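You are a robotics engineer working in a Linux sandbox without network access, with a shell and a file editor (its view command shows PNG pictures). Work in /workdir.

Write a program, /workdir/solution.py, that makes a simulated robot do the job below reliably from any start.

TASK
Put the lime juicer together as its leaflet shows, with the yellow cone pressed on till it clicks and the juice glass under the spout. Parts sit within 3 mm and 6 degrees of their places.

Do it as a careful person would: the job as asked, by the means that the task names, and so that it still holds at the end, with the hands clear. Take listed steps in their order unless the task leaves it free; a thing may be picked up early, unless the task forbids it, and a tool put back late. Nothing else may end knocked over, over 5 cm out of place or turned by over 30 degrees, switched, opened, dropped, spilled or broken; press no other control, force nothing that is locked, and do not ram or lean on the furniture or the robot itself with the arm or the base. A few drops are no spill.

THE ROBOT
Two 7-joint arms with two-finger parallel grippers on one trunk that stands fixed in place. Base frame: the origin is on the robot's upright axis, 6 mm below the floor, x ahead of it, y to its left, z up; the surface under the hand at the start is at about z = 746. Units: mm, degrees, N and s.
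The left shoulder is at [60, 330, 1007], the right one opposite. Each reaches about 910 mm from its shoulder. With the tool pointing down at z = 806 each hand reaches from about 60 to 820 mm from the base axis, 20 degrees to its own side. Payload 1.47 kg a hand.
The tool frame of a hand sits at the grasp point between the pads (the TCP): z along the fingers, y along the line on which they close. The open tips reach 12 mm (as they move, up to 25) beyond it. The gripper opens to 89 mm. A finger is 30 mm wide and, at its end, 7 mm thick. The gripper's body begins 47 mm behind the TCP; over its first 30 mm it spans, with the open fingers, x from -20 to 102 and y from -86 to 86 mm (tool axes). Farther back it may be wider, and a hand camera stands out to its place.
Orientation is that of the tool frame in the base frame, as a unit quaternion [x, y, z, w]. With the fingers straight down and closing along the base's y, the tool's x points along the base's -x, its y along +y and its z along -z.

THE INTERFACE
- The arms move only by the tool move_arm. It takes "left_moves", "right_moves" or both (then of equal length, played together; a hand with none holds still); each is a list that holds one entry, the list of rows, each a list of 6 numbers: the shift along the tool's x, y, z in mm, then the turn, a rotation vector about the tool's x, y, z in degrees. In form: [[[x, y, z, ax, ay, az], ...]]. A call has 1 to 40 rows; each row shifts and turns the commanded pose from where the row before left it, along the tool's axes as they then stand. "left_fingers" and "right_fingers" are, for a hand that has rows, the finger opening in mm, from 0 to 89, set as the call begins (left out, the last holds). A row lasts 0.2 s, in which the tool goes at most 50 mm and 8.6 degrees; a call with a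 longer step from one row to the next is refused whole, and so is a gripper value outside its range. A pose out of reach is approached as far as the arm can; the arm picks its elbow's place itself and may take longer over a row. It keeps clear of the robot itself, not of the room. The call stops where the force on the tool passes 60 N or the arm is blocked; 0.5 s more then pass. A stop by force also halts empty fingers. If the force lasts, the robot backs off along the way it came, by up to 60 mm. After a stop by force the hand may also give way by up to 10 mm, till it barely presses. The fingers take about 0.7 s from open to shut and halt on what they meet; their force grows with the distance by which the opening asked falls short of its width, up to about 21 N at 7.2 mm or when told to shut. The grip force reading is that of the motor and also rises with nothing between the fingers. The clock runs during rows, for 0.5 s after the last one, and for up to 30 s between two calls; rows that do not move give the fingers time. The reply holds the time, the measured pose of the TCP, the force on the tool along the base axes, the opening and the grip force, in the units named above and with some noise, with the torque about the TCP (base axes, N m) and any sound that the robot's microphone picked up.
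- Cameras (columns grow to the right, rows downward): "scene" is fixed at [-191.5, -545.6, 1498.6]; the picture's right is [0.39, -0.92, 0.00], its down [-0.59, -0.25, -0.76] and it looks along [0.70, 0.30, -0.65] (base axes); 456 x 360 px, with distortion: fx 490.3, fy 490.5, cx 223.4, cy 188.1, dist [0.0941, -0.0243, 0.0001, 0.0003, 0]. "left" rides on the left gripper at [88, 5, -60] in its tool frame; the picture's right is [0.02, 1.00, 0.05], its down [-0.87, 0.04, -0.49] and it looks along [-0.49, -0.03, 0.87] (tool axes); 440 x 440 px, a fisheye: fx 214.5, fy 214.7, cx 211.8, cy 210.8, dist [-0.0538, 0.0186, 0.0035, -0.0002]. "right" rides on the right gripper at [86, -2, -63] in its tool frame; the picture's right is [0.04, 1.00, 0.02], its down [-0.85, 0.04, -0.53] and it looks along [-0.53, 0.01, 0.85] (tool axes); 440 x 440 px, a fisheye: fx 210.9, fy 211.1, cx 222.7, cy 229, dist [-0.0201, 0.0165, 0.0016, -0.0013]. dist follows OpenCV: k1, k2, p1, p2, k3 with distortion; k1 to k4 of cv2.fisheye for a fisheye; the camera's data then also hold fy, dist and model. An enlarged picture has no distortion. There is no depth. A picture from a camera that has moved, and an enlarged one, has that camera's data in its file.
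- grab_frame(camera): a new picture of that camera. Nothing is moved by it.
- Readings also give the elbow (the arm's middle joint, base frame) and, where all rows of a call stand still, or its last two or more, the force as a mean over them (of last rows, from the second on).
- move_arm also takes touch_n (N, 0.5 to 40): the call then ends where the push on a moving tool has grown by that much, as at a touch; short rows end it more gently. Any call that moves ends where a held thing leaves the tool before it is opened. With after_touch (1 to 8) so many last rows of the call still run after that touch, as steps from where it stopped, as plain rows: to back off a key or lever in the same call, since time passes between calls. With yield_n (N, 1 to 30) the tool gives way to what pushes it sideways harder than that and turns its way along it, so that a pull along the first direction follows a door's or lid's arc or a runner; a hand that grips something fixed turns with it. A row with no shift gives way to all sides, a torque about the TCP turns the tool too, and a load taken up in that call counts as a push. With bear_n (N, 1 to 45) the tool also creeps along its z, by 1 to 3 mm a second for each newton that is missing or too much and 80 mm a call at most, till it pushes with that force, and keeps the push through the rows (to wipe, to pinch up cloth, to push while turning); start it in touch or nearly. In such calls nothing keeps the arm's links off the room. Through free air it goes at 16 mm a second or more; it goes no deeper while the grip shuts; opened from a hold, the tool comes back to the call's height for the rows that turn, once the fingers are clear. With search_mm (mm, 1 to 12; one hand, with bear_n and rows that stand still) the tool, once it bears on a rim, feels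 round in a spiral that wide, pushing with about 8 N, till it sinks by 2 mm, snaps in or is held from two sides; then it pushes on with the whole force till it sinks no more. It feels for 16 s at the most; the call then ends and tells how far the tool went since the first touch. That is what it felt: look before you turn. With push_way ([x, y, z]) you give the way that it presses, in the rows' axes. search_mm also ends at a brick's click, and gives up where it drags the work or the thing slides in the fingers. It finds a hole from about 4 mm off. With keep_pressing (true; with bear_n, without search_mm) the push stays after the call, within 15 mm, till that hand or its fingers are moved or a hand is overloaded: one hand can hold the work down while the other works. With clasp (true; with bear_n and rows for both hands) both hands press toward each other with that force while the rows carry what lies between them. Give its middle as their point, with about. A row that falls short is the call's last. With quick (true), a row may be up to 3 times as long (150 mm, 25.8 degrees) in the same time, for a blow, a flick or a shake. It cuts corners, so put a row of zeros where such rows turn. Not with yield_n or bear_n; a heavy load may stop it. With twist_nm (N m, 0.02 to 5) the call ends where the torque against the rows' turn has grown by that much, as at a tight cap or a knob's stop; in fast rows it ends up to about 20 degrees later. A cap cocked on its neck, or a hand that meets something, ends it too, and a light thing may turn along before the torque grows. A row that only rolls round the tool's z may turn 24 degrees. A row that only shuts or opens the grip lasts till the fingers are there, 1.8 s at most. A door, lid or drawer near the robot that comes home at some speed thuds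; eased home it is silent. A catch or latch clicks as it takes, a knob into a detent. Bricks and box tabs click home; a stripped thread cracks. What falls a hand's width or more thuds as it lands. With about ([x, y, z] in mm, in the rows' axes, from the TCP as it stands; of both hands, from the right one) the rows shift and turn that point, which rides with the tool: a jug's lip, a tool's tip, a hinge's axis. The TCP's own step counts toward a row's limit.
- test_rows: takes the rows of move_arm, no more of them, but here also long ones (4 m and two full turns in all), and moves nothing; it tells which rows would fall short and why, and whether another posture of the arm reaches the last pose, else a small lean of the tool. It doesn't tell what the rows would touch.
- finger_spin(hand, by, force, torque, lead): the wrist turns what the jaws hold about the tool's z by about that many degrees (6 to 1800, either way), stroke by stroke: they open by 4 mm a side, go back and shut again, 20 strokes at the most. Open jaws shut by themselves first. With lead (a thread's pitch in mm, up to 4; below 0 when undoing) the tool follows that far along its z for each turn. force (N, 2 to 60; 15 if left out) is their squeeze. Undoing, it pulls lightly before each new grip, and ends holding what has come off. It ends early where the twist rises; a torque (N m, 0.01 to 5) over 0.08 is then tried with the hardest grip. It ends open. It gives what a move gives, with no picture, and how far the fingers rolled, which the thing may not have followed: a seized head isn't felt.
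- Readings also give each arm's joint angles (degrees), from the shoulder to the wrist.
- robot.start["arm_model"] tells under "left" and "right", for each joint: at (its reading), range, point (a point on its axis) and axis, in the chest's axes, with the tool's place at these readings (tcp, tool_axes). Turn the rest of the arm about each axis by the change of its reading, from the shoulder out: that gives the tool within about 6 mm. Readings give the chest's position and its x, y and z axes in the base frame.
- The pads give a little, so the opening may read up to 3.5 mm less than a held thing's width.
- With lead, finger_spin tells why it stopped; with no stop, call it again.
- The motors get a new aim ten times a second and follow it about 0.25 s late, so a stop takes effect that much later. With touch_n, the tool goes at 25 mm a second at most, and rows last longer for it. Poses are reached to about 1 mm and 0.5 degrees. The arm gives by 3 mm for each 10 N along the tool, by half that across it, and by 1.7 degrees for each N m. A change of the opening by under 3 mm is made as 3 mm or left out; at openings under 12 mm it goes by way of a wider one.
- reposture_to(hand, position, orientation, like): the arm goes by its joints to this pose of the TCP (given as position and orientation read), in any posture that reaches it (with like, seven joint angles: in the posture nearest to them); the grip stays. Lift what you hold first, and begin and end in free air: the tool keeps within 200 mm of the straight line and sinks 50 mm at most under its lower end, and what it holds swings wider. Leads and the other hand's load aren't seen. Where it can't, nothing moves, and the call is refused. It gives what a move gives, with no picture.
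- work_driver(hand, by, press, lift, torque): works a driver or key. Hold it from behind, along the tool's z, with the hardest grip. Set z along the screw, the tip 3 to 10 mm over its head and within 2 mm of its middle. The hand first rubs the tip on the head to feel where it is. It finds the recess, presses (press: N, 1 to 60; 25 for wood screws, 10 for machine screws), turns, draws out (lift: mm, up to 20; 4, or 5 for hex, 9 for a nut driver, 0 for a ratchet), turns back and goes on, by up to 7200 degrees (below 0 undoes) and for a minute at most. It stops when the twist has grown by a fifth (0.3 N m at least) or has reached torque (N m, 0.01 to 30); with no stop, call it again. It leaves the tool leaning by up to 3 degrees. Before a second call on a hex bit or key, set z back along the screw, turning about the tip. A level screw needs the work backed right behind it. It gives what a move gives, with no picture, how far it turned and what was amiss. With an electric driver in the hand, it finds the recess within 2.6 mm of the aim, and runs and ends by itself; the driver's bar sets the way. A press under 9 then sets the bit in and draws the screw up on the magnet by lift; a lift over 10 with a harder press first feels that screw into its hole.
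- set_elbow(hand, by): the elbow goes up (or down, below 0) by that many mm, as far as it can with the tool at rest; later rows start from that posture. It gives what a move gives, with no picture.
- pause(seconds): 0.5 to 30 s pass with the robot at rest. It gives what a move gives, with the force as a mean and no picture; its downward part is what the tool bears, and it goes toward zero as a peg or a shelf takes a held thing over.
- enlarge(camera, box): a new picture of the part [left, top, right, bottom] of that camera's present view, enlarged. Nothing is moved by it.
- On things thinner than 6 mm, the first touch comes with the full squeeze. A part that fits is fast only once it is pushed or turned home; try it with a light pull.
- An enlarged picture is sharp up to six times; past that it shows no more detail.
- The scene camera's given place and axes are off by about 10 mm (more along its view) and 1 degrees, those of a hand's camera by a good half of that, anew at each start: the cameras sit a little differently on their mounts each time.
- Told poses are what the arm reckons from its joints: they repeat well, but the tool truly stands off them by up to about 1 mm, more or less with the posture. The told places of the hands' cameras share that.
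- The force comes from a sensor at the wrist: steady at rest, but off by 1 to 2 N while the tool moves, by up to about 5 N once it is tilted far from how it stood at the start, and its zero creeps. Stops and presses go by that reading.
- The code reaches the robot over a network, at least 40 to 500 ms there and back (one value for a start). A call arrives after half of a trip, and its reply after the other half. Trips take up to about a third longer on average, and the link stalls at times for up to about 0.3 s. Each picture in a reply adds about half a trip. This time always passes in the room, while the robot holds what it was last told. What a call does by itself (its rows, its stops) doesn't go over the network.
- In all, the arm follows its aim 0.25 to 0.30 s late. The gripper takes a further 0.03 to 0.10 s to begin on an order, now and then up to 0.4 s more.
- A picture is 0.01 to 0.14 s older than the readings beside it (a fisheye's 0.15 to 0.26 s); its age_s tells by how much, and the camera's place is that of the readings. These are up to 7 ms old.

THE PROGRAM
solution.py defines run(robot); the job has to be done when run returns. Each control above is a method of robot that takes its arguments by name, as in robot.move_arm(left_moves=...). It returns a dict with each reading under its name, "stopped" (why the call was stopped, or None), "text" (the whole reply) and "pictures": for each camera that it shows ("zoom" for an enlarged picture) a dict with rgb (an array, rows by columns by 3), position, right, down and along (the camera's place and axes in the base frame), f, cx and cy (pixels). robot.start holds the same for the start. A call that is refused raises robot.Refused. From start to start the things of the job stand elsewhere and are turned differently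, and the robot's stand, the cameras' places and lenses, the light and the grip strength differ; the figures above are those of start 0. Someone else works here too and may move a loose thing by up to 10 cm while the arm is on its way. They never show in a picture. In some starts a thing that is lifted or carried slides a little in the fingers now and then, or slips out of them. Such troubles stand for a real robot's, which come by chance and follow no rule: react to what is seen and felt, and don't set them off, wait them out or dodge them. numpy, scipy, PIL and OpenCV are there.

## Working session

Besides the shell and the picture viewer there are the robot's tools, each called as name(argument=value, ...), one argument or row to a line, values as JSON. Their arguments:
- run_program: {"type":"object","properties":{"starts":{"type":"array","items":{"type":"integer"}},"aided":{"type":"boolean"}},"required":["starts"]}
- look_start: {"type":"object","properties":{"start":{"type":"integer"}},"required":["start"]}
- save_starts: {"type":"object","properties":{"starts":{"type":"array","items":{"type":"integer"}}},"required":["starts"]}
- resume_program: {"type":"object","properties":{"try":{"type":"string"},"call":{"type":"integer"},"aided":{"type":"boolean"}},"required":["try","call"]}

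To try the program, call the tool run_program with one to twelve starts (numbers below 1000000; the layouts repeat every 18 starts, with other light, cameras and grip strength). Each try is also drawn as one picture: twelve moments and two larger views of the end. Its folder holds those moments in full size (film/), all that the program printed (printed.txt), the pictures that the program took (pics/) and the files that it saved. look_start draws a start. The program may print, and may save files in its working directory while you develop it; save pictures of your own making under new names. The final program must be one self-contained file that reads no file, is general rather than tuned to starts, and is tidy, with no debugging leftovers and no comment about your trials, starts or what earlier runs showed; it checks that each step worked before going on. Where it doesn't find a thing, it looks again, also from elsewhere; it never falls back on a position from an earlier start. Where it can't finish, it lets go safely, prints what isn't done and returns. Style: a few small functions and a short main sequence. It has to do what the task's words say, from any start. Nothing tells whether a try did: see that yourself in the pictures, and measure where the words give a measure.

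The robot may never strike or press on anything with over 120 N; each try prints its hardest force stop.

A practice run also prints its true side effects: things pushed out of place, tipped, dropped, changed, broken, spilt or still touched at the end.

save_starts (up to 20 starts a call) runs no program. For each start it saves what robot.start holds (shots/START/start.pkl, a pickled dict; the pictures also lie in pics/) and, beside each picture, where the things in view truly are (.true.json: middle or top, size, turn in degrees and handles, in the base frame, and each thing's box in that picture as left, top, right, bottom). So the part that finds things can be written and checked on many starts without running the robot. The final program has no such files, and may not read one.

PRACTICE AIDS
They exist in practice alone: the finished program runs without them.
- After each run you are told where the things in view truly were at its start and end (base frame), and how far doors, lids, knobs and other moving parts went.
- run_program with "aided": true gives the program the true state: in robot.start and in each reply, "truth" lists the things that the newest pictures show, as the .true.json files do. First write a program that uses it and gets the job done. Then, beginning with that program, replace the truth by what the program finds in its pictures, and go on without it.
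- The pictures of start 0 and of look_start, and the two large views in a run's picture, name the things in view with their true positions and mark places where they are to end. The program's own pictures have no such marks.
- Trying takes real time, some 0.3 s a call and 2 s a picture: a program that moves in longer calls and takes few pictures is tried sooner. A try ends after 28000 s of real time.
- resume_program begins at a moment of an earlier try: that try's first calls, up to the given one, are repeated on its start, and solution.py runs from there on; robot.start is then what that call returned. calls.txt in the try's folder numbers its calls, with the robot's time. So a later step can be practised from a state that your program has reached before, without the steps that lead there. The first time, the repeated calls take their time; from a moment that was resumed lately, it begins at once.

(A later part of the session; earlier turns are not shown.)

```bash
cd /workdir && cat src/c_task.py | head -290
```

```text
# ---------------------------------------------------------------- the work place

ORDER = [CUP, GRID, SPINDLE, GLASS, BOWL, SIEVE, SMALL_CONE, LARGE_CONE, COVER]
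RESTS_ON = {GRID: CUP, GLASS: GRID, SIEVE: BOWL, SMALL_CONE: SPINDLE, LARGE_CONE: SMALL_CONE, COVER: SIEVE}
STACKS = [CUP, GRID, GLASS], [SPINDLE, BOWL, SIEVE, SMALL_CONE, LARGE_CONE, COVER]
PLAINEST_FIRST = [SIEVE, BOWL, LARGE_CONE, SMALL_CONE, CUP, COVER, SPINDLE, GRID, GLASS]
WHOLE_BOARD, WHOLE_TABLE = (130, 260), (200, 400)


class Bench:
    """The arms, and what is known of where things are."""

    def __init__(self, robot):
        self.arms = [Arm(robot, 'left'), Arm(robot, 'right')]
        self.workers = []     # the arms that reach the juicer, once their cameras are calibrated
        self.board = self.base = None
        self.loose = {}       # poses of the parts still to be fitted
        self.lost = {}        # where the missing ones were last
        self.fitted = {}      # poses of the fitted parts, in the juicer's axes
        self.bad_grips = []   # tool poses at which the fingers failed

    def things(self, without=None):
        poses = {BASE: self.base, **self.loose, **{part: self.base @ T for part, T in self.fitted.items()}}
        return {part: T for part, T in poses.items() if part is not without}

    def relief(self, without=None):
        return Relief(self.board, self.things(without))

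    def top(self):
        return max(T[2, 3] + part.height for part, T in self.things().items())

    def seat(self, part):
        """Where a part belongs; this follows the part below where that sits a little off its middle."""
        below = RESTS_ON.get(part)
        off = self.fitted[below][:2, 3] - (below.seat[0] * part.size, 0) if below in self.fitted else np.zeros(2)
        off = off * (.4 if part is GLASS else .8)
        return self.base @ pose(part.seat[0] * part.size + off[0], off[1], part.seat[1] * part.size)

    def seated(self, part, T, within=4):
        off = inv(self.seat(part)) @ T
        turn = wrap(heading(off), part.period) if part.period > 90 else 0
        return norm(off[:2, 3]) < within and abs(off[2, 3]) < 3.5 and tilt(off) < 2 + 60 / part.radius and abs(turn) < 5

    def free_place(self, arm):
        """A place on the board with room round it, at a handy distance from the arm."""
        places = self.board @ shifted(pose(), span(100, 20), span(260, 20))
        things = [*self.things().items(), (BOWL, self.seat(CUP))]
        room = np.min([norm((places - T)[:, :2, 3], axis=1) - part.radius for part, T in things], 0)
        return places[np.argmax(np.minimum(room, 120) - abs(norm(places[:, :2, 3] - arm.shoulder[:2], axis=1) - 490) / 4)]

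    def nearest(self, T):
        return min(self.workers, key=lambda arm: norm(T[:3, 3] - arm.shoulder))

    def clicked(self):
        return any(arm.clicked for arm in self.arms)

    def look(self, arm, part, T):
        """An enlarged view of a part that is expected at T."""
        out = part.annex[0] / 7
        near = [(other, at) for other, at in self.things().items() if norm((at - T)[:2, 3]) < 150]
        return arm.look((T @ pose(out, 0, part.height * .6))[:3, 3], np.hypot(part.radius, part.height / 2) + out + 12, near)


def park(bench, arm):
    """Takes a hand up and out of the way, in front of its shoulder."""
    home = pose(*arm.shoulder + (330, 70 * arm.sign, 90)) @ DOWN
    if norm((arm.tool - home)[:3, 3]) > 30:
        arm.rise(bench.top() + 85)
        arm.swing(home)


def travel(bench, arm, goal, opening=None):
    """Takes an empty hand over everything on the board to a pose."""
    for other in bench.arms:
        if other is not arm:
            park(bench, other)
    if norm((goal - arm.tool)[:2, 3]) > 25 or norm(six(inv(arm.tool) @ goal)[3:]) > 30:
        arm.rise(bench.top() + 85)
        arm.swing(at_least(goal, bench.top() + 85))
    if not np.allclose(arm.aim, goal) or opening is not None and abs(arm.read('opening') - opening) > 3:
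        arm.go(at_least(goal, min(arm.tool[2, 3], bench.top() + 45)), goal, opening=opening)


def carry(bench, arm, part, held, goal):
    """Takes a held part over whatever stands in its way."""
    way = arm.way([goal], 15)
    points = apply(way, np.vstack([Gripper(part.width).skin(), apply(held, part.skin(8))]))
    gaps = np.minimum(bench.relief().gaps(points, 24), points[..., 2] - bench.board[2, 3] - 65)
    height = max((way[:, 2, 3] - gaps.min(1)).max() + 25, goal[2, 3])
    gently = [backed(arm.aim, by) for by in (3, 8, 15, 25)]
    arm.go(*gently, at_least(gently[-1], height), at_least(goal, height), goal, step=30)


# ---------------------------------------------------------------- finding things

def vantage(arm, T, height, twist, aside=0):
    """A tool pose within easy reach from which to look at T."""
    return arm.drawn_in(pose(*T[:3, 3] + (0, 0, height), rz=arm.bearing(T) + twist) @ DOWN @ pose(y=aside), 605)


def look_round(bench, T):
    """Views of a place from four sides."""
    arm, views = bench.nearest(T), []
    for twist in np.array([135, 45, -45, -135]) * (1 if arm.twist(arm.tool) > 0 else -1):
        travel(bench, arm, at_least(vantage(arm, T, 190, twist), bench.top() + 85), opening=89)
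        views.append(arm.look(T[:3, 3], 160))
    return views


def find_juicer(bench):
    """Finds board and juicer base roughly; if they don't show from where the hands are, from other places."""
    views = [arm.first_view for arm in bench.arms] if bench.board is None else []
    for twist in (110, -110, 0, None):
        if views:
            bench.board, size = find_board(views, bench.arms[0].shoulder[2] - 255)
            bench.base, score = search(views, BASE, Relief(bench.board, {}), bench.board, WHOLE_BOARD)
            if score > .6 * BASE.least:
                Part.size *= size
                return
        if twist is None:
            raise Trouble('the juicer base is not in sight')
        for arm in bench.arms:
            park(bench, arm)
            arm.swing(vantage(arm, pose(*arm.shoulder + (420, -120 * arm.sign, 0)), 100, twist * arm.sign))
        views = [arm.look() for arm in bench.arms]


def fingertips(T, facing, lean):
    """The tool pose in which the shut fingers rest on a point."""
    return (pose(*T[:3, 3], rz=facing) @ pose(z=9 * abs(np.sin(np.radians(lean)))) @ DOWN
            @ pose(ry=lean) @ pose(z=-tip_length(0)))


def feel_deck(bench, arm, deck):
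    """The pose of the base's top face with its height found by touch."""
    touch = min((fingertips(deck, arm.bearing(deck), lean) for lean in (0, 10, 20)), key=arm.strain)
    travel(bench, arm, raised(touch, 25), opening=0)
    felt = arm.feel_to(raised(touch, -25))
    deck = raised(deck, arm.tool[2, 3] - touch[2, 3])
    arm.go(raised(touch, 40))
    if not felt:
        raise Trouble('the fingers did not feel the juicer base')
    return deck


def calibrate(bench, arm):
    """Looks at the juicer base from all round and feels it; corrects the camera's mount and gives the base's pose."""
    views, seen = [], []
    way = 1 if arm.twist(arm.tool) > 0 else -1
    for twist, height, aside in ((140, 300, 0), (100, 220, 50), (20, 290, -70), (-40, 220, 60), (-130, 250, -60)):
        travel(bench, arm, vantage(arm, bench.base, height, twist * way, aside), opening=89)
        views.append(bench.look(arm, BASE, bench.base))
        seen.append(spot(views[-1], BASE, seen[-1] if seen else bench.base, 21, 16 if seen else 32)[0])
        if scores(views[-1], BASE, seen[-1][None]) < .6 * BASE.least:
            raise Trouble('the juicer base is not where it was')
    deck = feel_deck(bench, arm, pose(*np.mean(seen, 0)[:3, 3], rz=heading(seen[-1])) @ pose(z=DECK * Part.size))
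    base, size, mount = fit(views, BASE, deck @ pose(z=-DECK * Part.size), (20, 20, 0, 0, 0, 3, .04, 6, 6, 6, .7, .7, .7),
                            pivot=deck, first=seen, reaches=(3, 3, 2, 2, 1.3, 1))
    Part.size *= size
    for view in views:
        view.mount = arm.mount @ mount
    if min(scores(view, BASE, base[None]) for view in views) < BASE.least:
        raise Trouble('the juicer base moved while it was looked at')
    arm.mount = arm.mount @ mount
    return base


def survey(bench):
    """Looks over the whole board for the parts that are still loose; gives the views."""
    views = []
    for y, twist in ((-210, 120), (-110, -120), (110, 120), (210, -120)):
        over = bench.board @ pose(20, y)
        arm = bench.nearest(over)
        travel(bench, arm, at_least(vantage(arm, over, 260, twist), bench.top() + 85), opening=89)
        views.append(arm.look())
    bench.board = fit(views, BOARD, raised(bench.board, bench.base[2, 3] - bench.board[2, 3]),
                      (10, 10, 0, 0, 0, 2), reaches=(10, 5, 3, 2))[0]
    bench.loose = {}
    for part in PLAINEST_FIRST:
        if part not in bench.fitted:
            T, score = search(views, part, bench.relief(), bench.board, WHOLE_BOARD)
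            if score > .7 * part.least:
                bench.loose[part] = T
    return views


def get_ready(bench):
    """Finds the juicer, calibrates the arms that reach it, and finds the parts."""
    find_juicer(bench)
    arms = sorted(bench.arms, key=lambda arm: arm.stretch(bench.base @ DOWN))
    arms = [arm for arm in arms if arm is arms[0] or arm.stretch(raised(bench.base, 200) @ DOWN) < FULL_STRETCH + 90]
    bench.base = calibrate(bench, arms[0])
    for arm in arms[1:]:
        size, deck = Part.size, raised(bench.base, DECK * Part.size)
        offset = (deck - raised(calibrate(bench, arm), DECK * Part.size))[:3, 3]
        if norm(offset) > 4:
            raise Trouble('the juicer base moved while it was looked at')
        arm.offset, arm.aim = arm.offset + offset, pose(*offset) @ arm.aim
        Part.size = (Part.size + size) / 2
        bench.base = raised(deck, -DECK * Part.size)
    bench.workers = arms
    survey(bench)


def hunt(bench, views, part, middle, reach):
    """A part's pose in the views, standing on the board or else fallen, and its score."""
    relief = bench.relief(without=part)
    upright = search(views, part, relief, middle, np.add(reach, 65))
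    if upright[1] > part.least + .2:
        return upright
    fallen = search(views, part, relief, middle, reach, fallen=True)
    return fallen if fallen[1] > upright[1] + .03 else upright


def places_to_look(bench, part):
    views = survey(bench)
    if part in bench.loose:
        yield bench.loose.pop(part)
    if part in bench.lost:
        yield bench.lost[part]
    yield hunt(bench, views, part, bench.board, WHOLE_TABLE)[0]


def find_again(bench, part):
    """Looks for a missing part: all over the board, round where it was last, and all over the table."""
    for T in places_to_look(bench, part):
        place = pose(*T[:2, 3], (T[2, 3] + bench.board[2, 3]) / 2)
        T, score = hunt(bench, look_round(bench, place), part, place, (65, 65))
        if score > .2 + part.least / 2:
            bench.loose[part] = T
            return
    raise Trouble(f'the {part.name} is not in sight')


def standing_near(bench, views, part, T, reach):
    """The pose of a part that stands at the height of T and within a reach of it, and its score."""
    return search(views, part, Relief(raised(pose(*T[:3, 3]), part.sunk), {}), T, (reach, reach))


def inspect(bench):
    """Looks where the juicer stands now, and whether its uppermost parts are in their seats."""
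    views = look_round(bench, bench.base @ pose(30, 0, 70))
    top = next((part for part in (COVER, SIEVE, BOWL) if part in bench.fitted), BASE)
    known = bench.things()[top]
    T, score = standing_near(bench, views, top, known, 130)
    if score > .8 * top.least and norm((T - known)[:2, 3]) > 2:
        base = turned(views, BASE, pose(*(T - known)[:2, 3]) @ bench.base)
        bench.base = fit(views, BASE, base, (.3, .3, 0, 0, 0, 2))[0]
    for stack in STACKS:
        for part in [part for part in stack if part in bench.fitted or part in bench.lost][-1:]:
            T, score = standing_near(bench, views, part, bench.seat(part), 0)
            T = fit(views, part, T, (1.5, 1.5, 1.5, 1, 1))[0]
            seen = score > (.6 if part in bench.fitted else .9) * part.least
            if seen and bench.seated(part, T, 2.7 if part is GLASS else 4):
                bench.fitted.setdefault(part, inv(bench.base) @ T)
            elif part in bench.fitted:
                bench.lost[part] = bench.base @ bench.fitted.pop(part)
                if score > part.least:
                    bench.loose[part] = T


# ---------------------------------------------------------------- choosing a grip

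FACINGS = np.arange(0, 360, 10)
TURNS = np.array([pose(rz=facing) for facing in FACINGS])
Move = namedtuple('Move', 'cost arm take put to_seat')


def grip_pose(part, lean, side=1):
    """The tool's pose in the axes of the gripped part; with a lean of over 90 degrees it comes from the part's foot."""
    sine, cosine = abs(np.sin(np.radians(lean))), abs(np.cos(np.radians(lean)))
    height = part.tips * part.size + 11 * sine if abs(lean) <= 90 else part.height - 6 - 11 * sine
    past_axis = 11 * min(1, abs(lean) / 45) ** 2
    if abs(lean) > 35:        # the tips must stay off the table under a lying part
        past_axis = min(past_axis, part.width / 2 - 2 - 15 * cosine)
    return (pose(past_axis * np.sign(lean), side * part.aside * part.size, height) @ DOWN
            @ pose(ry=lean) @ pose(z=-tip_length(part.width * part.size)))


def clear_of(part, T, tool, by):
    """The pose of a gripping tool, lifted till its fingers are that far over the part."""
    return backed(tool, part.height - part.tips + part.width / 2 * np.sin(np.radians(tilt(T))) + by)


def lookout(part, tool):
    """From where a hand that holds the part sees past it to its seat."""
    return at_least(tool @ pose(-18, 0, -85), tool[2, 3] + part.entry + 30)
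```

```bash
cd /workdir && cat src/c_task.py | tail -n +291
```

```text
def crowding(relief, tools, opening):
    """How close the gripper comes to other things at each of these poses; 0 if it is well clear."""
    skin = Gripper(opening).skin()
    points, back = apply(tools, skin), tip_length(opening) - skin[:, 2]
    return sum(cost * (relief.gaps(points, margin) < np.minimum(margin, back / 4 - 1)).any(1)
               for margin, cost in ((0, 80), (2, 10), (4, 3), (8, 1), (12, .5)))


def moves(bench, relief, arm, part, T, place=None, lying=False):
    """For each lean of the fingers, the arm's easiest way to take a part from T to its seat or to a place on the board."""
    def strain(*tools):
        return max(map(arm.strain, tools))

    def known(tool):
        return (30 * sum(norm(six(inv(bad) @ tool)) < 15 for bad in bench.bad_grips)
                - .2 * (norm(six(inv(arm.tool) @ tool)[3:]) < 10))

    to_seat = place is None
    goal = bench.seat(part) if to_seat else raised(place, part.radius * lying)
    misfit = 5000 * (np.subtract.outer(FACINGS, FACINGS) % (part.period * to_seat or 10) > 0)
    if part is BOWL:          # the camera should see its spout
        misfit = misfit + np.minimum((wrap(FACINGS) / 40) ** 2, 4)
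    leans = [lean for lean in (0, 7, 14, 21, 30, 45, 60, 90, 135) if lean <= 30 + tilt(T) * (part.radius < 50)]
    for lean, side in product({*leans, *np.negative(leans)}, (1, -1)[:1 + (part.aside > 0)]):
        rests = goal @ TURNS @ pose(ry=90 * np.sign(lean) * lying) @ pose(z=-part.height / 2 * lying)
        takes, puts = T @ TURNS @ grip_pose(part, lean, side), rests @ grip_pose(part, lean, side)
        take_cost = crowding(relief, takes, part.width + 16) + [strain(tool, raised(tool, 70)) + known(tool) for tool in takes]
        put_cost = crowding(relief, raised(puts, part.drop + 1), part.width + 13) + [strain(tool, lookout(part, tool)) for tool in puts]
        if lying:             # it should be easy to set upright from there
            put_cost += [strain(rest @ grip_pose(part, 45 * np.sign(lean))) for rest in rests]
        if part is SPINDLE and to_seat and lean > 20:
            put_cost += 20    # the camera would not see its square foot
        turn = np.subtract.outer([arm.twist(tool) for tool in takes], [arm.twist(tool) for tool in puts])
        cost = np.add.outer(take_cost, put_cost) + misfit + abs(turn) / 120 + 12 * (not to_seat) + 33 * lying
        i, j = np.unravel_index(cost.argmin(), cost.shape)
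        yield Move(cost[i, j], arm, takes[i], puts[j], to_seat)


def plan(bench, part, T):
    """The easiest move of a part to its seat; if it lies too awkwardly for that, to a free place first."""
    relief = bench.relief(without=part)
    options = [move for arm in bench.workers for move in moves(bench, relief, arm, part, T)]
    if min(move.cost for move in options) > 12:
        for arm, lying in product(bench.workers, [False] * (part is not SPINDLE) + [True] * int(tilt(T) > 50)):
            options += moves(bench, relief, arm, part, T, bench.free_place(arm), lying)
    best = min(options, key=lambda move: move.cost)
    if best.cost > 1000:
        raise Trouble(f'no hand can take the {part.name} as it lies')
    return best


# ---------------------------------------------------------------- fitting one part

def sight(bench, arm, part, T, lean):
    """The exact pose of a part that is expected at T, under the hand."""
    T, score = spot(bench.look(arm, part, T), part, T, lean=lean)
    if score < part.least - .07:
        raise Trouble(f'the {part.name} is not where it should be')
    return T


def hover(bench, part):
    """Goes over a loose part and looks at it closely; gives its pose and the move planned for it."""
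    T = bench.lost[part] = bench.loose.pop(part)
    for _ in range(3):
        move = plan(bench, part, T)
        travel(bench, move.arm, clear_of(part, T, move.take, 37), opening=part.width + 16)
        change = sight(bench, move.arm, part, T, lean=2 * (tilt(T) > .1)) @ inv(T)
        T, move = change @ T, move._replace(take=change @ move.take)
        if norm(six(change)[3:]) < 8:
            break
    return T, move


def pick(bench, arm, part, T, take):
    """Takes hold of a part; gives its pose in the tool's axes."""
    bench.bad_grips.append(take)
    arm.go(clear_of(part, T, take, 12))
    if arm.feel_to(take) and arm.tool[2, 3] > take[2, 3] + 3 + part.drop:
        raise Trouble(f'the fingers met something on their way to the {part.name}')
    arm.fingers(0)
    if abs(arm.read('opening') - part.width * part.size) > 2.5 + part.width / 15:
        let_go(arm, part, T)
        raise Trouble(f'the fingers missed the {part.name}')
    bench.bad_grips.clear()
    return inv(arm.tool) @ T


def in_hand(bench, arm, part, held):
    """Looks how the part sits in the fingers now; it may have slid or swung between them."""
    T, pads = arm.tool @ held, arm.tool @ pose(z=12)
    view = bench.look(arm, part, T)
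    slides = np.array(list(product(span(9, 1.5), span(12, 1.5), span(15, 3))))
    poses = np.array([pads @ pose(x, 0, z, ry=swing) @ inv(pads) @ T for x, z, swing in slides])
    slid = poses[np.argmax(scores(view, part, poses) - norm(slides, axis=1) / 200)]
    slid = fit([view], part, slid, (2, .4, 2, .7, 2, 0, .005), pivot=pads)[0]
    firm = fit([view], part, T, (.3, .4, .05, .2, .2, 0, .02), pivot=pads)[0]
    T = slid if scores(view, part, slid[None]) > scores(view, part, firm[None]) + .04 else firm
    if part.period:
        marked = fit([view], part, turned([view], part, T, 180 if part is SPINDLE else 20), (.5, .5, .5, 0, 0, 6))[0]
        T = T @ pose(rz=heading(inv(T) @ marked))
    if scores(view, part, T[None]) < .6 * part.least or not arm.grips():
        raise Trouble(f'the {part.name} no longer sits in the fingers as it was taken')
    return inv(arm.tool) @ T


def find_seat(bench, arm, part, held):
    """Looks past the held part at what it is to rest on; gives the pose in which it goes in."""
    below = RESTS_ON.get(part, BASE)
    known, seat = bench.things()[below], bench.seat(part)
    blockers = [*bench.things().items(), (part, arm.tool @ held)]
    view = arm.look(seat[:3, 3], 80 if below is BASE else below.radius + 25, blockers)
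    T, score = spot(view, below, known, 5)
    if score < .6 * below.least or norm((T - known)[:2, 3]) > 3:
        raise Trouble(f'the {below.name} is not where it was')
    if below is BASE:
        return pose(*(T @ inv(known) @ seat - seat)[:2, 3]) @ seat
    bench.fitted[below] = inv(bench.base) @ T
    return bench.seat(part)


def bring(bench, arm, part, held, put):
    """Brings a held part over its seat, and gives that. A glass on the grid is only shifted: the spout may be over it."""
    if part is GLASS and norm((arm.tool @ held - bench.seat(part))[:3, 3]) < 25:
        return bench.seat(part)
    if part is GLASS and BOWL in bench.fitted:
        put = pose(*45 * bench.base[:2, 0]) @ put
    carry(bench, arm, part, held, lookout(part, put))
    seat = find_seat(bench, arm, part, held)
    arm.go(raised(put, part.entry + 20), step=20)
    return seat


def lower(bench, arm, part, held, seat):
    """Lowers the held part into its seat by touch; where it catches, looks again and tries close by."""
    nearby = [(0, 0), (0, 0), (1, 0), (-1, 0), (0, 1), (0, -1), (2, 0), (-2, 0), (1, 1), (-1, -1), (-1, 1), (1, -1)]
    for attempt, (x, y) in enumerate(nearby):
        held = in_hand(bench, arm, part, held)
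        now = heading(inv(seat) @ arm.tool @ held)
        turn = min(np.arange(0, 360, part.period) if part.period else [now],
                   key=lambda a: abs(wrap(a - now)) / 10 + arm.strain(seat @ pose(rz=a) @ inv(held)))
        goal = pose(*.8 * arm.tool[:2, :2] @ (x, y)) @ seat @ pose(rz=turn) @ inv(held)
        arm.go(at_least(arm.aim, goal[2, 3] + part.entry + 4), raised(goal, part.entry + 4), step=10)
        if not (arm.feel_to(raised(goal, -8)) and arm.grips()):
            raise Trouble(f'the {part.name} did not meet its seat')
        if arm.tool[2, 3] - goal[2, 3] < part.drop + min(2.3 + attempt / 2, 4.3):
            return seat @ pose(rz=turn)
        arm.go(raised(goal, part.entry + 10), step=10)
    raise Trouble(f'the {part.name} does not go into its seat')


def set_down(bench, arm, part, held, put):
    """Sets a held part on the board; gives its pose."""
    if norm((arm.tool - put)[:3, 3]) > 30 or norm(six(inv(arm.tool) @ put)[3:]) > 5:
        carry(bench, arm, part, held, raised(put, 25))
    arm.feel_to(raised(put, -10))
    return put @ held


def let_go(arm, part, T):
    arm.fingers(part.width + 13)
    arm.go(clear_of(part, T, arm.tool, 30), step=12)


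def move_part(bench, part):
    """Makes the move planned for a part, unless it turns out to be in its seat; gives the pose in which it then shows."""
    T, (_, arm, take, put, to_seat) = hover(bench, part)
    if bench.seated(part, T, 2):
        return T
    held = pick(bench, arm, part, T, take)
    try:
        if to_seat:
            T = lower(bench, arm, part, held, bring(bench, arm, part, held, put))
        else:
            T = set_down(bench, arm, part, held, put)
    except Trouble:
        bench.lost[part] = arm.tool @ held
        if arm.grips():
            bench.loose[part] = set_down(bench, arm, part, held, take)
            let_go(arm, part, bench.lost.pop(part))
        raise
    bench.lost[part] = T
    let_go(arm, part, T)
    return sight(bench, arm, part, T, lean=2 * (not to_seat or part not in (SPINDLE, SMALL_CONE, LARGE_CONE)))


def fit_part(bench, part):
    """Puts a part in its seat, and sets it right if it then doesn't sit well; only the glass has no rim to guide it."""
    if part not in bench.loose:
        find_again(bench, part)
    for within in (2, 2, 2.5, 3):
        T = move_part(bench, part)
        if bench.seated(part, T, within if part is GLASS else 4) or part is SMALL_CONE and bench.clicked():
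            bench.fitted[part] = inv(bench.base) @ T
            return
        bench.loose[part] = T
    del bench.loose[part]
    raise Trouble(f'the {part.name} sits off its place')


def press_cone(bench):
    """Presses on the yellow cone's tip with shut fingers, harder step by step, till it clicks."""
    tip = bench.things()[SMALL_CONE] @ pose(z=SMALL_CONE.height)
    options = [(arm, fingertips(tip, facing, lean)) for arm, lean, facing in product(bench.workers, span(15, 5), span(180, 15))]
    arm, tool = min(options, key=lambda o: o[0].strain(raised(o[1], 15)) + (180 - tilt(o[1])) / 3 + o[0].stretch(o[1]) / 500)
    travel(bench, arm, raised(tool, 25), opening=0)
    arm.go(raised(tool, 8), step=10)
    zero = arm.read('contact_force')
    arm.feel_to(raised(tool, -6))
    touching, poses = arm.tool, [raised(tool, 50)]
    for _ in range(30):
        force = arm.read('contact_force') - zero
        if arm.clicked or norm(force) > 50:
            break
        poses.append(arm.aim)
        aside = .15 * force[:2] + .7 * (touching - arm.tool)[:2, 3]
        arm.play(arm.rows([pose(*aside, -2) @ arm.aim], 9) + [STILL] * 2)
    arm.go(*poses[::-1], step=9)
    if not arm.clicked:
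        raise Trouble('the yellow cone did not click')


# ---------------------------------------------------------------- the job

def assemble(bench):
    """Does whatever is still to be done, in the leaflet's order."""
    for part in ORDER:
        if part not in bench.fitted:
            fit_part(bench, part)
        if part is SMALL_CONE and not bench.clicked():
            press_cone(bench)


def undone(bench):
    missing = [f'the {part.name} is not in its place' for part in ORDER if part not in bench.fitted]
    return missing + ['the yellow cone has not clicked'] * (not bench.clicked())


def run(robot):
    bench, setbacks = Bench(robot), Counter()
    while max(setbacks.values(), default=0) < 6:
        try:
            (inspect if bench.workers else get_ready)(bench)
            if not undone(bench):
                break
            assemble(bench)
        except (Trouble, robot.Refused) as trouble:
            print(f'Setback: {trouble}.')
        setbacks[len(undone(bench))] += 1
    for arm in bench.arms:
        try:
            park(bench, arm)
        except (Trouble, robot.Refused) as trouble:
            print(f'The {arm.side} hand could not withdraw: {trouble}.')
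    print('Not done: ' + '; '.join(undone(bench)) + '.' if undone(bench) else 'The juicer is together.')
```

```bash
cd /workdir && ls runs | tail -5; grep -v '   mv' runs/019_start13/log.txt | cut -c1-220
```

```text
018_start7
018_start8
019_start13
019_start15
019_start8
[0 0s]  search juicer base  v0.. 0.61 cpu 4 [ 575.2 -148.9  755.8] h-179.9 t0.0 ERR [-12.7  -5.9  11. ] yaw 0.1 truetilt 0
[3 11s]  spot juicer base v2 score 0.94 [ 581.3 -147.4  758.4] h-179.4 t0.0 ERR [-5.3 -4.4 11.5] yaw 0.6 truetilt 0
[5 15s]  spot juicer base v3 score 0.92 [ 583.7 -149.9  757.6] h-179.2 t0.0 ERR [-2.9 -6.9 10.6] yaw 0.8 truetilt 0
[7 18s]  spot juicer base v4 score 0.93 [ 593.9 -145.4  758. ] h179.6 t0.0 ERR [ 7.4 -2.4 11.1] yaw -0.4 truetilt 0
[9 22s]  spot juicer base v5 score 0.92 [ 593.7 -141.8  755.5] h179.8 t0.0 ERR [7.1 1.2 8.6] yaw -0.2 truetilt 0
[11 26s]  spot juicer base v6 score 0.93 [ 582.9 -138.8  756.6] h-179.9 t0.0 ERR [-3.7  4.2  9.6] yaw 0.1 truetilt 0
[15 38s] CAL right [-3.1, -1.3, 5.4, -0.5, -0.1, 0.4] size 0.9888 min 0.92 [ 587.6 -143.6  745.6] h179.8 t0.0 ERR [ 0.2 -0.6  0. ] yaw -0.2 truetilt 0
[19 46s]  spot juicer base v7 score 0.91 [ 579.8 -150.5  750.5] h-179.9 t0.0 ERR [-7.7 -7.5  5. ] yaw 0.1 truetilt 0
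[21 49s]  spot juicer base v8 score 0.86 [ 586.  -154.6  750.6] h-179.9 t0.0 ERR [ -1.4 -11.6   5.1] yaw 0.1 truetilt 0
[23 53s]  spot juicer base v9 score 0.91 [ 598.6 -147.3  750.2] h179.8 t0.0 ERR [11.1 -4.3  4.7] yaw -0.2 truetilt 0
[25 57s]  spot juicer base v10 score 0.84 [ 596.7 -135.8  749.9] h179.7 t0.0 ERR [9.3 7.2 4.3] yaw -0.3 truetilt 0
[27 60s]  spot juicer base v11 score 0.91 [ 580.2 -134.7  750.5] h-180.0 t0.0 ERR [-7.2  8.3  5. ] yaw 0.0 truetilt 0
[31 73s] CAL left [7.5, 5.2, 8.2, 0.1, -0.2, 0.5] size 0.9853 min 0.84 [ 587.1 -143.7  748.1] h179.5 t0.0 ERR [-0.2 -0.7  2.3] yaw -0.5 truetilt 0
[44 107s]  search pulp sieve  v12.. 0.71 cpu 3 [ 597.2 -293.7  745.8] h-10.8 t0.0 ERR [0.2 0.3 0.5] yaw 0.0 truetilt 0
[44 107s]  search juice bowl  v12.. 0.62 cpu 6 [625.1  -3.9 745.8] h-10.8 t0.0 ERR [-0.  -1.3  0.3] yaw -49.8 truetilt 0
[44 107s]  search orange cone  v12.. 0.86 cpu 1 [ 380.9 -305.5  745.8] h-10.8 t0.0 ERR [-1.1 -1.5  0.1] yaw 0.0 truetilt 0
[44 107s]  search yellow cone  v12.. 0.73 cpu 2 [667.6 118.5 745.8] h-10.8 t0.0 ERR [-0.4 -2.5 -0.2] yaw 0.0 truetilt 0
[44 107s]  search drip cup  v12.. 0.82 cpu 1 [ 415.8 -215.2  745.8] h-10.8 t0.0 ERR [-0.2 -1.2  0.5] yaw 0.0 truetilt 0
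[44 107s]  search dust cover  v12.. 0.74 cpu 5 [486.1  82.7 745.8] h-10.8 t0.0 ERR [ 0.1 -0.3 -0.1] yaw 0.0 truetilt 0
[44 107s]  search drive spindle  v12.. 0.67 cpu 1 [464.4 -16.1 739. ] h-10.8 t0.0 ERR [ 0.4 -0.1  0.7] yaw -3.8 truetilt 0
[44 107s]  search drip grid  v12.. 0.44 cpu 2 [ 586.2 -446.3  745.8] h43.2 t0.0 ERR [ 1.2 -1.3  0.6] yaw 15.2 truetilt 0
[44 107s]  search juice glass  v12.. 0.45 cpu 2 [ 479.8 -373.1  745.8] h-10.8 t0.0 ERR [-0.2 -1.1 -0.2] yaw 0.0 truetilt 0
[44 107s] PLAN drip cup left cost 2.3 | psi -114 lean 14 str 552 | psi -122 lean 14 str 534 crowd [0. 0.]
[47 136s]  spot drip cup v16 score 0.97 [ 415.6 -214.7  745.7] h-10.8 t0.0 ERR [-0.4 -0.7  0.4] yaw 0.0 truetilt 0
[52 147s]  spot juicer base v17 score 0.73 [ 587.3 -144.1  745.7] h179.6 t0.0 ERR [-0.1 -1.1  0.1] yaw -0.4 truetilt 0
[54 150s]  in_hand drip cup v18 slid/firm/used [0.89, 0.88, 0.88] change [ 0.4 -0.1 -0.3  0.  -0.  -0. ] [ 491.9 -143.4  778.8] h-10.4 t0.2 ERR [-1.1 -0.4  0.5] yaw 0.0 truetilt 0
[56 155s]  lowered drip cup tries 1 [ 0.6 -1.   0.2]
[59 159s]  spot drip cup v19 score 0.94 [ 492.3 -143.9  751.6] h-10.4 t0.1 ERR [-0.7  0.1  0.3] yaw 0.0 truetilt 0
[59 159s]  seated drip cup [ 0.1  0.6 -0. ] t0.1
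[59 159s] PLAN drip grid right cost 2.7 | psi 66 lean 7 str 451 | psi -14 lean 7 str 364 crowd [0.  1.5]
[64 170s]  spot drip grid v20 score 0.96 [ 585.7 -445.7  745.8] h28.3 t0.0 ERR [ 0.7 -0.7  0.6] yaw 0.3 truetilt 0
[64 170s] PLAN drip grid right cost 2.5 | psi 51 lean 7 str 443 | psi -14 lean 7 str 364 crowd [0.  1.5]
[66 173s]  spot drip grid v21 score 0.93 [ 585.6 -445.9  745.8] h28.3 t0.0 ERR [ 0.6 -0.9  0.6] yaw 0.3 truetilt 0
[71 185s]  spot drip cup v22 score 0.96 [ 493.2 -143.5  751.6] h-10.4 t0.1 ERR [0.2 0.5 0.3] yaw 0.0 truetilt 0
[77 201s] PRINT Setback: the drip grid no longer sits in the fingers as it was taken.
[87 219s]  search juicer base  v24.. 0.92 cpu 4 [ 587.7 -143.6  745.8] h179.8 t0.0 ERR [ 0.3 -0.6  0.1] yaw -0.2 truetilt 0
[87 219s]  search drip cup  v24.. 0.89 cpu 0 [ 492.9 -143.5  751.6] h179.8 t0.0 ERR [-0.1  0.5  0.3] yaw 0.0 truetilt 0
[87 219s] INSPECT drip cup v24 0.89 [ 492.9 -143.5  751.6] h179.8 t0.0 ERR [-0.1  0.5  0.3] yaw 0.0 truetilt 0
[87 219s]  seated drip cup [ 0.8 -0.2 -3.1] t0.5
[87 219s] PLAN drip grid right cost 2.5 | psi 41 lean 14 str 416 | psi -24 lean 14 str 339 crowd [0. 0.]
[90 231s]  spot drip grid v28 score 0.85 [ 585.7 -446.7  745.8] h27.8 t0.0 ERR [-0.3 -0.7  0.6] yaw -0.2 truetilt 0
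[95 242s]  spot drip cup v29 score 0.97 [ 493.2 -143.9  751.5] h-10.4 t0.1 ERR [0.3 0.1 0.2] yaw 0.0 truetilt 0
[97 245s]  in_hand drip grid v30 slid/firm/used [0.87, 0.68, 0.88] change [-1.4  0.  -0.3 -0.3  0.3  0.4] [ 492.  -144.3  787.2] h-0.2 t0.2 ERR [-1.  -0.3 -1. ] yaw -0.2 truetilt 0
[99 250s]  lowered drip grid tries 1 [1.5 0.2 3.6]
[102 254s]  spot drip grid v31 score 0.00 [ 485.6 -151.3  755.5] h-0.2 t0.0 ERR [-8.4 -7.3  0.3] yaw -0.2 truetilt 0
[102 254s] PRINT Setback: the drip grid is not where it should be.
[112 273s]  search juicer base  v32.. 0.92 cpu 4 [ 587.6 -143.6  745.8] h179.8 t0.0 ERR [ 0.2 -0.6  0.1] yaw -0.2 truetilt 0
[112 273s]  search drip grid  v32.. 0.75 cpu 0 [ 493.9 -144.2  755.5] h179.8 t0.0 ERR [-0.1 -0.2  0.3] yaw -0.2 truetilt 0
[112 273s] INSPECT drip grid v32 0.75 [ 493.9 -144.2  755.5] h179.8 t0.0 ERR [-0.1 -0.2  0.3] yaw -0.2 truetilt 0
[112 273s]  seated drip grid [-0.8  0.5  0.2] t0.8
[112 273s] PLAN drive spindle right cost 0.2 | psi 11 lean 0 str 437 | psi 40 lean 0 str 502 crowd [0. 0.]
[115 284s]  spot drive spindle v36 score 0.77 [464.5 -15.4 739. ] h-10.8 t0.0 ERR [0.5 0.6 0.7] yaw -3.8 truetilt 0
[120 298s]  spot juicer base v37 score 0.93 [ 587.6 -143.5  745.8] h179.4 t0.0 ERR [ 0.2 -0.5  0.1] yaw -0.6 truetilt 0
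[122 300s]  in_hand drive spindle v38 slid/firm/used [0.79, 0.79, 0.78] change [-0.1 -0.  -0.1 -0.1  0.1  0.2] [ 587.6 -143.9  877.9] h-0.6 t0.2 ERR [0.6 0.  0.6] yaw -4.6 truetilt 0
[126 306s]  in_hand drive spindle v39 slid/firm/used [0.78, 0.76, 0.76] change [ 0.3 -0.1 -0.3  0.   0.1 -0.1] [ 587.8 -143.6  868.5] h0.1 t0.2 ERR [0.9 0.5 1.3] yaw -3.9 truetilt 1
[128 312s]  lowered drive spindle tries 2 [-0.  -0.1 -0.3]
[131 316s]  spot drive spindle v40 score 0.86 [ 587.4 -143.6  844.4] h-0.2 t0.0 ERR [0.4 0.4 0.1] yaw -4.2 truetilt 0
[131 316s]  seated drive spindle [ 0.2 -0.1 -0. ] t0.0
[131 316s] PLAN juice glass right cost 0.5 | psi 5 lean 0 str 350 | psi 7 lean 0 str 403 crowd [0.  0.5]
[135 324s]  spot juice glass v41 score 0.76 [ 480.5 -372.4  745.7] h-10.8 t0.0 ERR [ 0.5 -0.4 -0.3] yaw 0.0 truetilt 0
[140 337s]  spot drip grid v42 score 0.81 [ 494.  -144.2  755.7] h179.9 t0.8 ERR [ 0.1 -0.1  0.5] yaw -0.1 truetilt 0
[142 340s]  in_hand juice glass v43 slid/firm/used [0.53, 0.51, 0.51] change [-0.1 -0.2 -0.3  0.1 -0.1  0. ] [ 493.  -143.   789.2] h19.8 t0.4 ERR [0.9 0.8 0.2] yaw 0.0 truetilt 0
[144 345s]  lowered juice glass tries 1 [ 0.4  0.3 -0.3]
[147 349s]  spot juice glass v44 score 0.60 [ 492.9 -143.5  769.1] h19.8 t0.3 ERR [1.1 0.4 0.1] yaw 0.0 truetilt 0
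[147 349s]  seated juice glass [ 0.2 -0.2 -0. ] t0.3
[147 349s] PLAN juice bowl right cost 3.0 | psi -61 lean 0 str 577 | psi 140 lean 0 str 500 crowd [0.  0.5]
[151 357s]  spot juice bowl v45 score 0.80 [625.9  -3.7 745.8] h-11.2 t0.0 ERR [ 0.8 -1.   0.3] yaw -50.2 truetilt 0
[156 374s]  spot juicer base v46 score 0.89 [ 587.6 -143.6  745.8] h179.8 t0.0 ERR [ 0.2 -0.6  0.1] yaw -0.2 truetilt 0
[158 376s]  in_hand juice bowl v47 slid/firm/used [0.47, 0.46, 0.49] change [ 0.  -0.2 -0.   0.   0.1 -1.9] [ 588.1 -144.6  924. ] h-178.2 t0.2 ERR [-0.7 -0.3  0.5] yaw -48.2 truetilt 0
[162 387s] SLID juice bowl v48 slid/firm/used [0.47, 0.38, 0.48] change [-1.   0.   0.4  1.   2.9 -0.4] [ 587.4 -143.3  915.5] h-179.7 t3.1 ERR [-0.6  0.1 -1. ] yaw -48.7 truetilt 3
[166 397s]  in_hand juice bowl v49 slid/firm/used [0.44, 0.43, 0.43] change [-0.2  0.2  0.   0.1  0.5 -0.6] [ 587.5 -144.   914.8] h-179.5 t0.3 ERR [ 0.5 -0.6 -0.7] yaw -48.5 truetilt 1
[170 407s]  in_hand juice bowl v50 slid/firm/used [0.44, 0.44, 0.44] change [-0.   0.1  0.   0.1  0.4 -0.1] [ 586.3 -143.7  914.8] h-180.0 t0.7 ERR [ 0.5 -0.3  0.3] yaw -49.0 truetilt 1
[174 417s]  in_hand juice bowl v51 slid/firm/used [0.42, 0.42, 0.42] change [ 0.1 -0.2  0.   0.2  0.3  0.3] [ 587.9 -144.1  914.9] h179.7 t0.2 ERR [-0.1  0.3  0.4] yaw -49.3 truetilt 1
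[178 427s]  in_hand juice bowl v52 slid/firm/used [0.42, 0.42, 0.42] change [-0.2  0.   0.1  0.1  0.3 -0.3] [ 587.4 -142.7  914.8] h-179.7 t0.1 ERR [ 0.4 -0.3 -0.7] yaw -48.7 truetilt 0
[182 437s]  in_hand juice bowl v53 slid/firm/used [0.43, 0.44, 0.44] change [-0.1  0.2  0.2  0.1  0.2  0.3] [ 586.9 -144.5  914.5] h179.5 t0.6 ERR [ 0.9 -0.3 -1. ] yaw -49.5 truetilt 1
[186 447s]  in_hand juice bowl v54 slid/firm/used [0.43, 0.44, 0.44] change [-0.3  0.2  0.1  0.1  0.2  0.1] [ 585.7 -142.7  914.5] h179.9 t0.2 ERR [ 0.9 -0.5 -1. ] yaw -50.1 truetilt 0
[190 457s]  in_hand juice bowl v55 slid/firm/used [0.42, 0.44, 0.43] change [-0.1 -0.1  0.2  0.1  0.2  0.7] [ 589.1 -145.2  914.5] h179.0 t0.3 ERR [ 1.1  0.2 -1. ] yaw -50.0 truetilt 0
[194 468s]  in_hand juice bowl v56 slid/firm/used [0.43, 0.44, 0.44] change [-0.   0.2  0.3  0.   0.1 -0.5] [ 586.9 -142.2  914.4] h-179.5 t0.3 ERR [ 1.2  0.  -1.1] yaw -49.5 truetilt 0
[198 478s]  in_hand juice bowl v57 slid/firm/used [0.43, 0.44, 0.47] change [ -0.4  -0.8   0.3  -1.7   0.7 -18.5] [ 587.6 -144.6  914.1] h-161.5 t0.2 ERR [ 1.7 -0.3 -1.4] yaw -31.5 truetilt 0
[202 488s]  in_hand juice bowl v58 slid/firm/used [0.42, 0.43, 0.55] change [ -0.7  -1.    0.3  -2.    0.9 -21.2] [ 589.3 -144.   914.3] h-158.9 t0.1 ERR [ 1.2 -0.9 -1.2] yaw -9.9 truetilt 0
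[209 514s] PRINT Setback: the juice bowl does not go into its seat.
[219 532s]  search juicer base  v59.. 0.88 cpu 4 [ 587.7 -143.7  745.8] h179.8 t0.0 ERR [ 0.3 -0.7  0.1] yaw -0.2 truetilt 0
[219 532s]  search juice glass  v59.. 0.48 cpu 0 [ 491.9 -143.8  769.2] h179.8 t0.0 ERR [-0.1  0.2  0.2] yaw 0.0 truetilt 0
[219 532s] INSPECT juice glass v59 0.48 [ 491.9 -143.8  769.2] h179.8 t0.0 ERR [-0.1  0.2  0.2] yaw 0.0 truetilt 0
[219 532s]  seated juice glass [ 1.9 -0.  -1.1] t1.0
[219 532s]  search drive spindle  v59.. 0.71 cpu 0 [ 587.4 -143.7  844.4] h179.8 t0.0 ERR [ 0.4 -0.7  0.1] yaw -0.2 truetilt 0
[219 532s] INSPECT drive spindle v59 0.71 [ 587.4 -143.7  844.4] h179.8 t0.0 ERR [ 0.4 -0.7  0.1] yaw -0.2 truetilt 0
[219 532s]  seated drive spindle [-0.1  0.2 -0.4] t0.6
[219 532s] PLAN juice bowl right cost 3.0 | psi -61 lean 0 str 577 | psi 140 lean 0 str 500 crowd [0.  0.5]
[222 544s]  spot juice bowl v63 score 0.81 [626.2  -2.7 745.6] h-11.4 t0.1 ERR [ 0.5 -0.5  0.1] yaw -53.4 truetilt 0
[227 561s]  spot juicer base v64 score 0.89 [ 587.4 -143.5  745.8] h179.8 t0.0 ERR [-0.  -0.5  0.1] yaw -0.2 truetilt 0
[229 564s]  in_hand juice bowl v65 slid/firm/used [0.47, 0.47, 0.48] change [ 0.5 -0.2 -0.   0.  -0.1 -2.4] [ 587.8 -143.6  924.8] h-177.8 t0.3 ERR [-0.3 -0.   0.2] yaw -51.8 truetilt 0
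[233 574s]  in_hand juice bowl v66 slid/firm/used [0.49, 0.49, 0.49] change [-0.  -0.  -0.   0.1  0.1 -1.3] [ 587.3 -143.6  914.2] h-178.7 t0.3 ERR [-0.4  0.5  0.7] yaw -49.7 truetilt 0
[237 583s]  in_hand juice bowl v67 slid/firm/used [0.49, 0.49, 0.49] change [ 0.1  0.3 -0.   0.1  0.  -0.5] [ 587.3 -143.2  914.4] h180.0 t0.2 ERR [-0.5  0.   0.9] yaw -50.0 truetilt 0
[241 593s]  in_hand juice bowl v68 slid/firm/used [0.49, 0.48, 0.48] change [-0.2 -0.4 -0.1  0.1  0.1 -0.2] [ 586.8 -143.5  914.8] h179.6 t0.2 ERR [-0.2 -0.1  0.3] yaw -49.4 truetilt 0
[245 602s]  in_hand juice bowl v69 slid/firm/used [0.49, 0.49, 0.49] change [ 0.2  0.  -0.   0.1  0.   0.2] [ 587.1 -144.1  914.7] h179.5 t0.2 ERR [0.  0.3 0.2] yaw -49.5 truetilt 0
[249 612s]  in_hand juice bowl v70 slid/firm/used [0.49, 0.48, 0.48] change [ 0.3  0.1 -0.1  0.1  0.  -0.4] [ 587.  -142.5  914.8] h-179.8 t0.1 ERR [-0.8 -0.2  0.3] yaw -49.8 truetilt 0
[253 622s]  in_hand juice bowl v71 slid/firm/used [0.49, 0.48, 0.48] change [-0.   0.1 -0.1  0.   0.   0.1] [ 587.1 -143.8  914.9] h179.6 t0.1 ERR [-0.9  0.6  0.4] yaw -49.4 truetilt 0
[257 632s]  in_hand juice bowl v72 slid/firm/used [0.5, 0.49, 0.49] change [ 0.  -0.3 -0.1  0.1  0.1 -0. ] [ 585.3 -143.   914.8] h-179.9 t0.1 ERR [-0.6  0.3  1.3] yaw -49.9 truetilt 0
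[261 641s]  in_hand juice bowl v73 slid/firm/used [0.49, 0.48, 0.48] change [ 0.6  0.3 -0.2  0.1 -0.1 -0. ] [ 588.2 -143.6  915.1] h179.7 t0.1 ERR [-0.9  0.9  1.6] yaw -49.3 truetilt 0
[265 651s]  in_hand juice bowl v74 slid/firm/used [0.5, 0.47, 0.47] change [ 0.3 -0.1 -0.3  0.1  0.  -0.1] [ 586.8 -142.2  915.4] h179.8 t0.1 ERR [-1.2  0.3  1.9] yaw -49.2 truetilt 0
[269 660s]  in_hand juice bowl v75 slid/firm/used [0.5, 0.48, 0.48] change [-0.2  0.1 -0.2  0.  -0.   0.3] [ 587.8 -144.5  914.4] h179.5 t0.1 ERR [-1.3 -0.   1.9] yaw -49.5 truetilt 0
[273 670s]  in_hand juice bowl v76 slid/firm/used [0.5, 0.47, 0.47] change [ 0.3  0.1 -0.3  0.  -0.  -0.2] [ 587.8 -143.1  914.4] h-179.8 t0.1 ERR [-2.   0.2  1.9] yaw -49.8 truetilt 0
[280 696s] PRINT Setback: the juice bowl does not go into its seat.
[280 696s] PRINT CRASH
[280 696s] Traceback (most recent call last):
  File "solution.py", line 1196, in run
    assemble(bench)
    ~~~~~~~~^^^^^^^
  File "solution.py", line 1179, in assemble
    fit_part(bench, part)
    ~~~~~~~~^^^^^^^^^^^^^
  File "solution.py", line 1259, in g
    r=f(*a,**k)
  File "solution.py", line 1142, in fit_part
    T = move_part(bench, part)
  File "solution.py", line 1123, in move_part
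    T = lower(bench, arm, part, held, bring(bench, arm, part, held, put))
  File "solution.py", line 1259, in g
    r=f(*a,**k)
  File "solution.py", line 1099, in lower
    raise Trouble(f'the {part.name} does not go into its seat')
<run_path>.Trouble: the juice bowl does not go into its seat

During handling of the above exception, another exception occurred:

Traceback (most recent call last):
  File "solution.py", line 1311, in run
    try: _run(p)
         ~~~~^^^
  File "solution.py", line 1198, in run
    print(f'Setback: {trouble}.')
    ~~~~~^^^^^^^^^^^^^^^^^^^^^^^^
  File "solution.py", line 1217, in print
    if _S['set']>=_MAXSET: _S['set']=-99; raise RuntimeError('dev stop')
                                          ^^^^^^^^^^^^^^^^^^^^^^^^^^^^^^
RuntimeError: dev stop

[283 696s] RESULT BAD 5 cup 2.1 grid 2.1/0 spindle 1.1/0 glass 1.0 bowl 184.3/-137 sieve 204.0 cone 311.3 cone 299.8 cover 293.7
[283 696s] END cpu 59 views 77 low elbow 1161.0
```

```bash
cd /workdir && export OMP_NUM_THREADS=1 && cat dev/rv.py && python3 dev/rv.py 019_13:23 31 45 47 14 15
```

```text
"""load views of a run; overlay. usage: rv.py RUN v1 v2 ... [-n no overlay] -> /tmp/o.png"""
import sys,glob,pickle,json,os
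sys.path.insert(0,'/workdir/dev')
from sol import *
import sol
from PIL import Image
PARTS={p.name:p for p in vars(sol).values() if isinstance(p,Part)}
class Run:
    def __init__(s,name):
        r,_,st=str(name).partition('_'); s.dir=glob.glob(f'/workdir/runs/{int(r):03d}_start{st or "*"}')[0]
        s.V=pickle.load(open(s.dir+'/views.pkl','rb'))
        s.files={}
        for f in glob.glob(s.dir+'/pics/*.json'):
            if 'true' in f: continue
            d=json.load(open(f)); s.files.setdefault(s.key(d),[]).append(f[:-5]+'.png')
    def key(s,d): return (tuple(np.round(d['position'],1)),round(d['f'],1),round(d['cx'],1))
    def view(s,k):
        v=s.V[k]; p=dict(v['picture'])
        if 'png' in v: p['rgb']=cv2.imdecode(v['png'],1)
        else: p['rgb']=np.array(Image.open(sorted(s.files[s.key(p)])[0]).convert('RGB'))
        Part.size=v['size']
        return View(p,v['mount'],v['white'],v['blur'],[(PARTS[b] if isinstance(b,str) else Gripper(b),T) for b,T in v['blockers']])
def draw(view,uses,sc=1.5,label=''):
    im=view.picture['rgb'].astype(np.float32); im=np.uint8(np.clip(im*min(3,235/np.percentile(im,99)),0,255))
    im=cv2.resize(im,None,fx=sc,fy=sc,interpolation=cv2.INTER_CUBIC)
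    for i,(name,T,*score) in enumerate(uses):
        e=view.edges(PARTS[name],T)
        for x,y in (view.pixels(T,e[:,:3])+.5)*sc-.5: cv2.circle(im,(int(round(x)),int(round(y))),1,[(255,0,255),(0,255,255),(255,255,0)][i%3],-1)
    cv2.putText(im,label,(4,14),0,.5,(255,255,0),1)
    return im
def mont(ims,cols=3,out='/tmp/o.png'):
    h=max(i.shape[0] for i in ims); w=max(i.shape[1] for i in ims); cols=min(cols,len(ims))
    M=np.zeros((h*((len(ims)+cols-1)//cols),w*cols,3),np.uint8)
    for k,i in enumerate(ims): M[k//cols*h:k//cols*h+i.shape[0],k%cols*w:k%cols*w+i.shape[1]]=i
    Image.fromarray(M).save(out)
if __name__=='__main__':
    a=sys.argv[1:]; ims=[]; ks=[x for x in a if x[0]!='-']; R=None
    sc=1.25 if len(ks)<=3 else 1
    for x in ks:
        if ':' in x: r,x=x.split(':'); R=Run(r)
        u=R.V[int(x)]['uses'][-1:] if '-n' not in a else []
        ims.append(draw(R.view(int(x)),u,sc,f"{R.dir[14:]} v{x} "+(f"{u[0][2]:.2f}" if u else '')))
    mont(ims,3 if len(ims)!=4 else 2)
```

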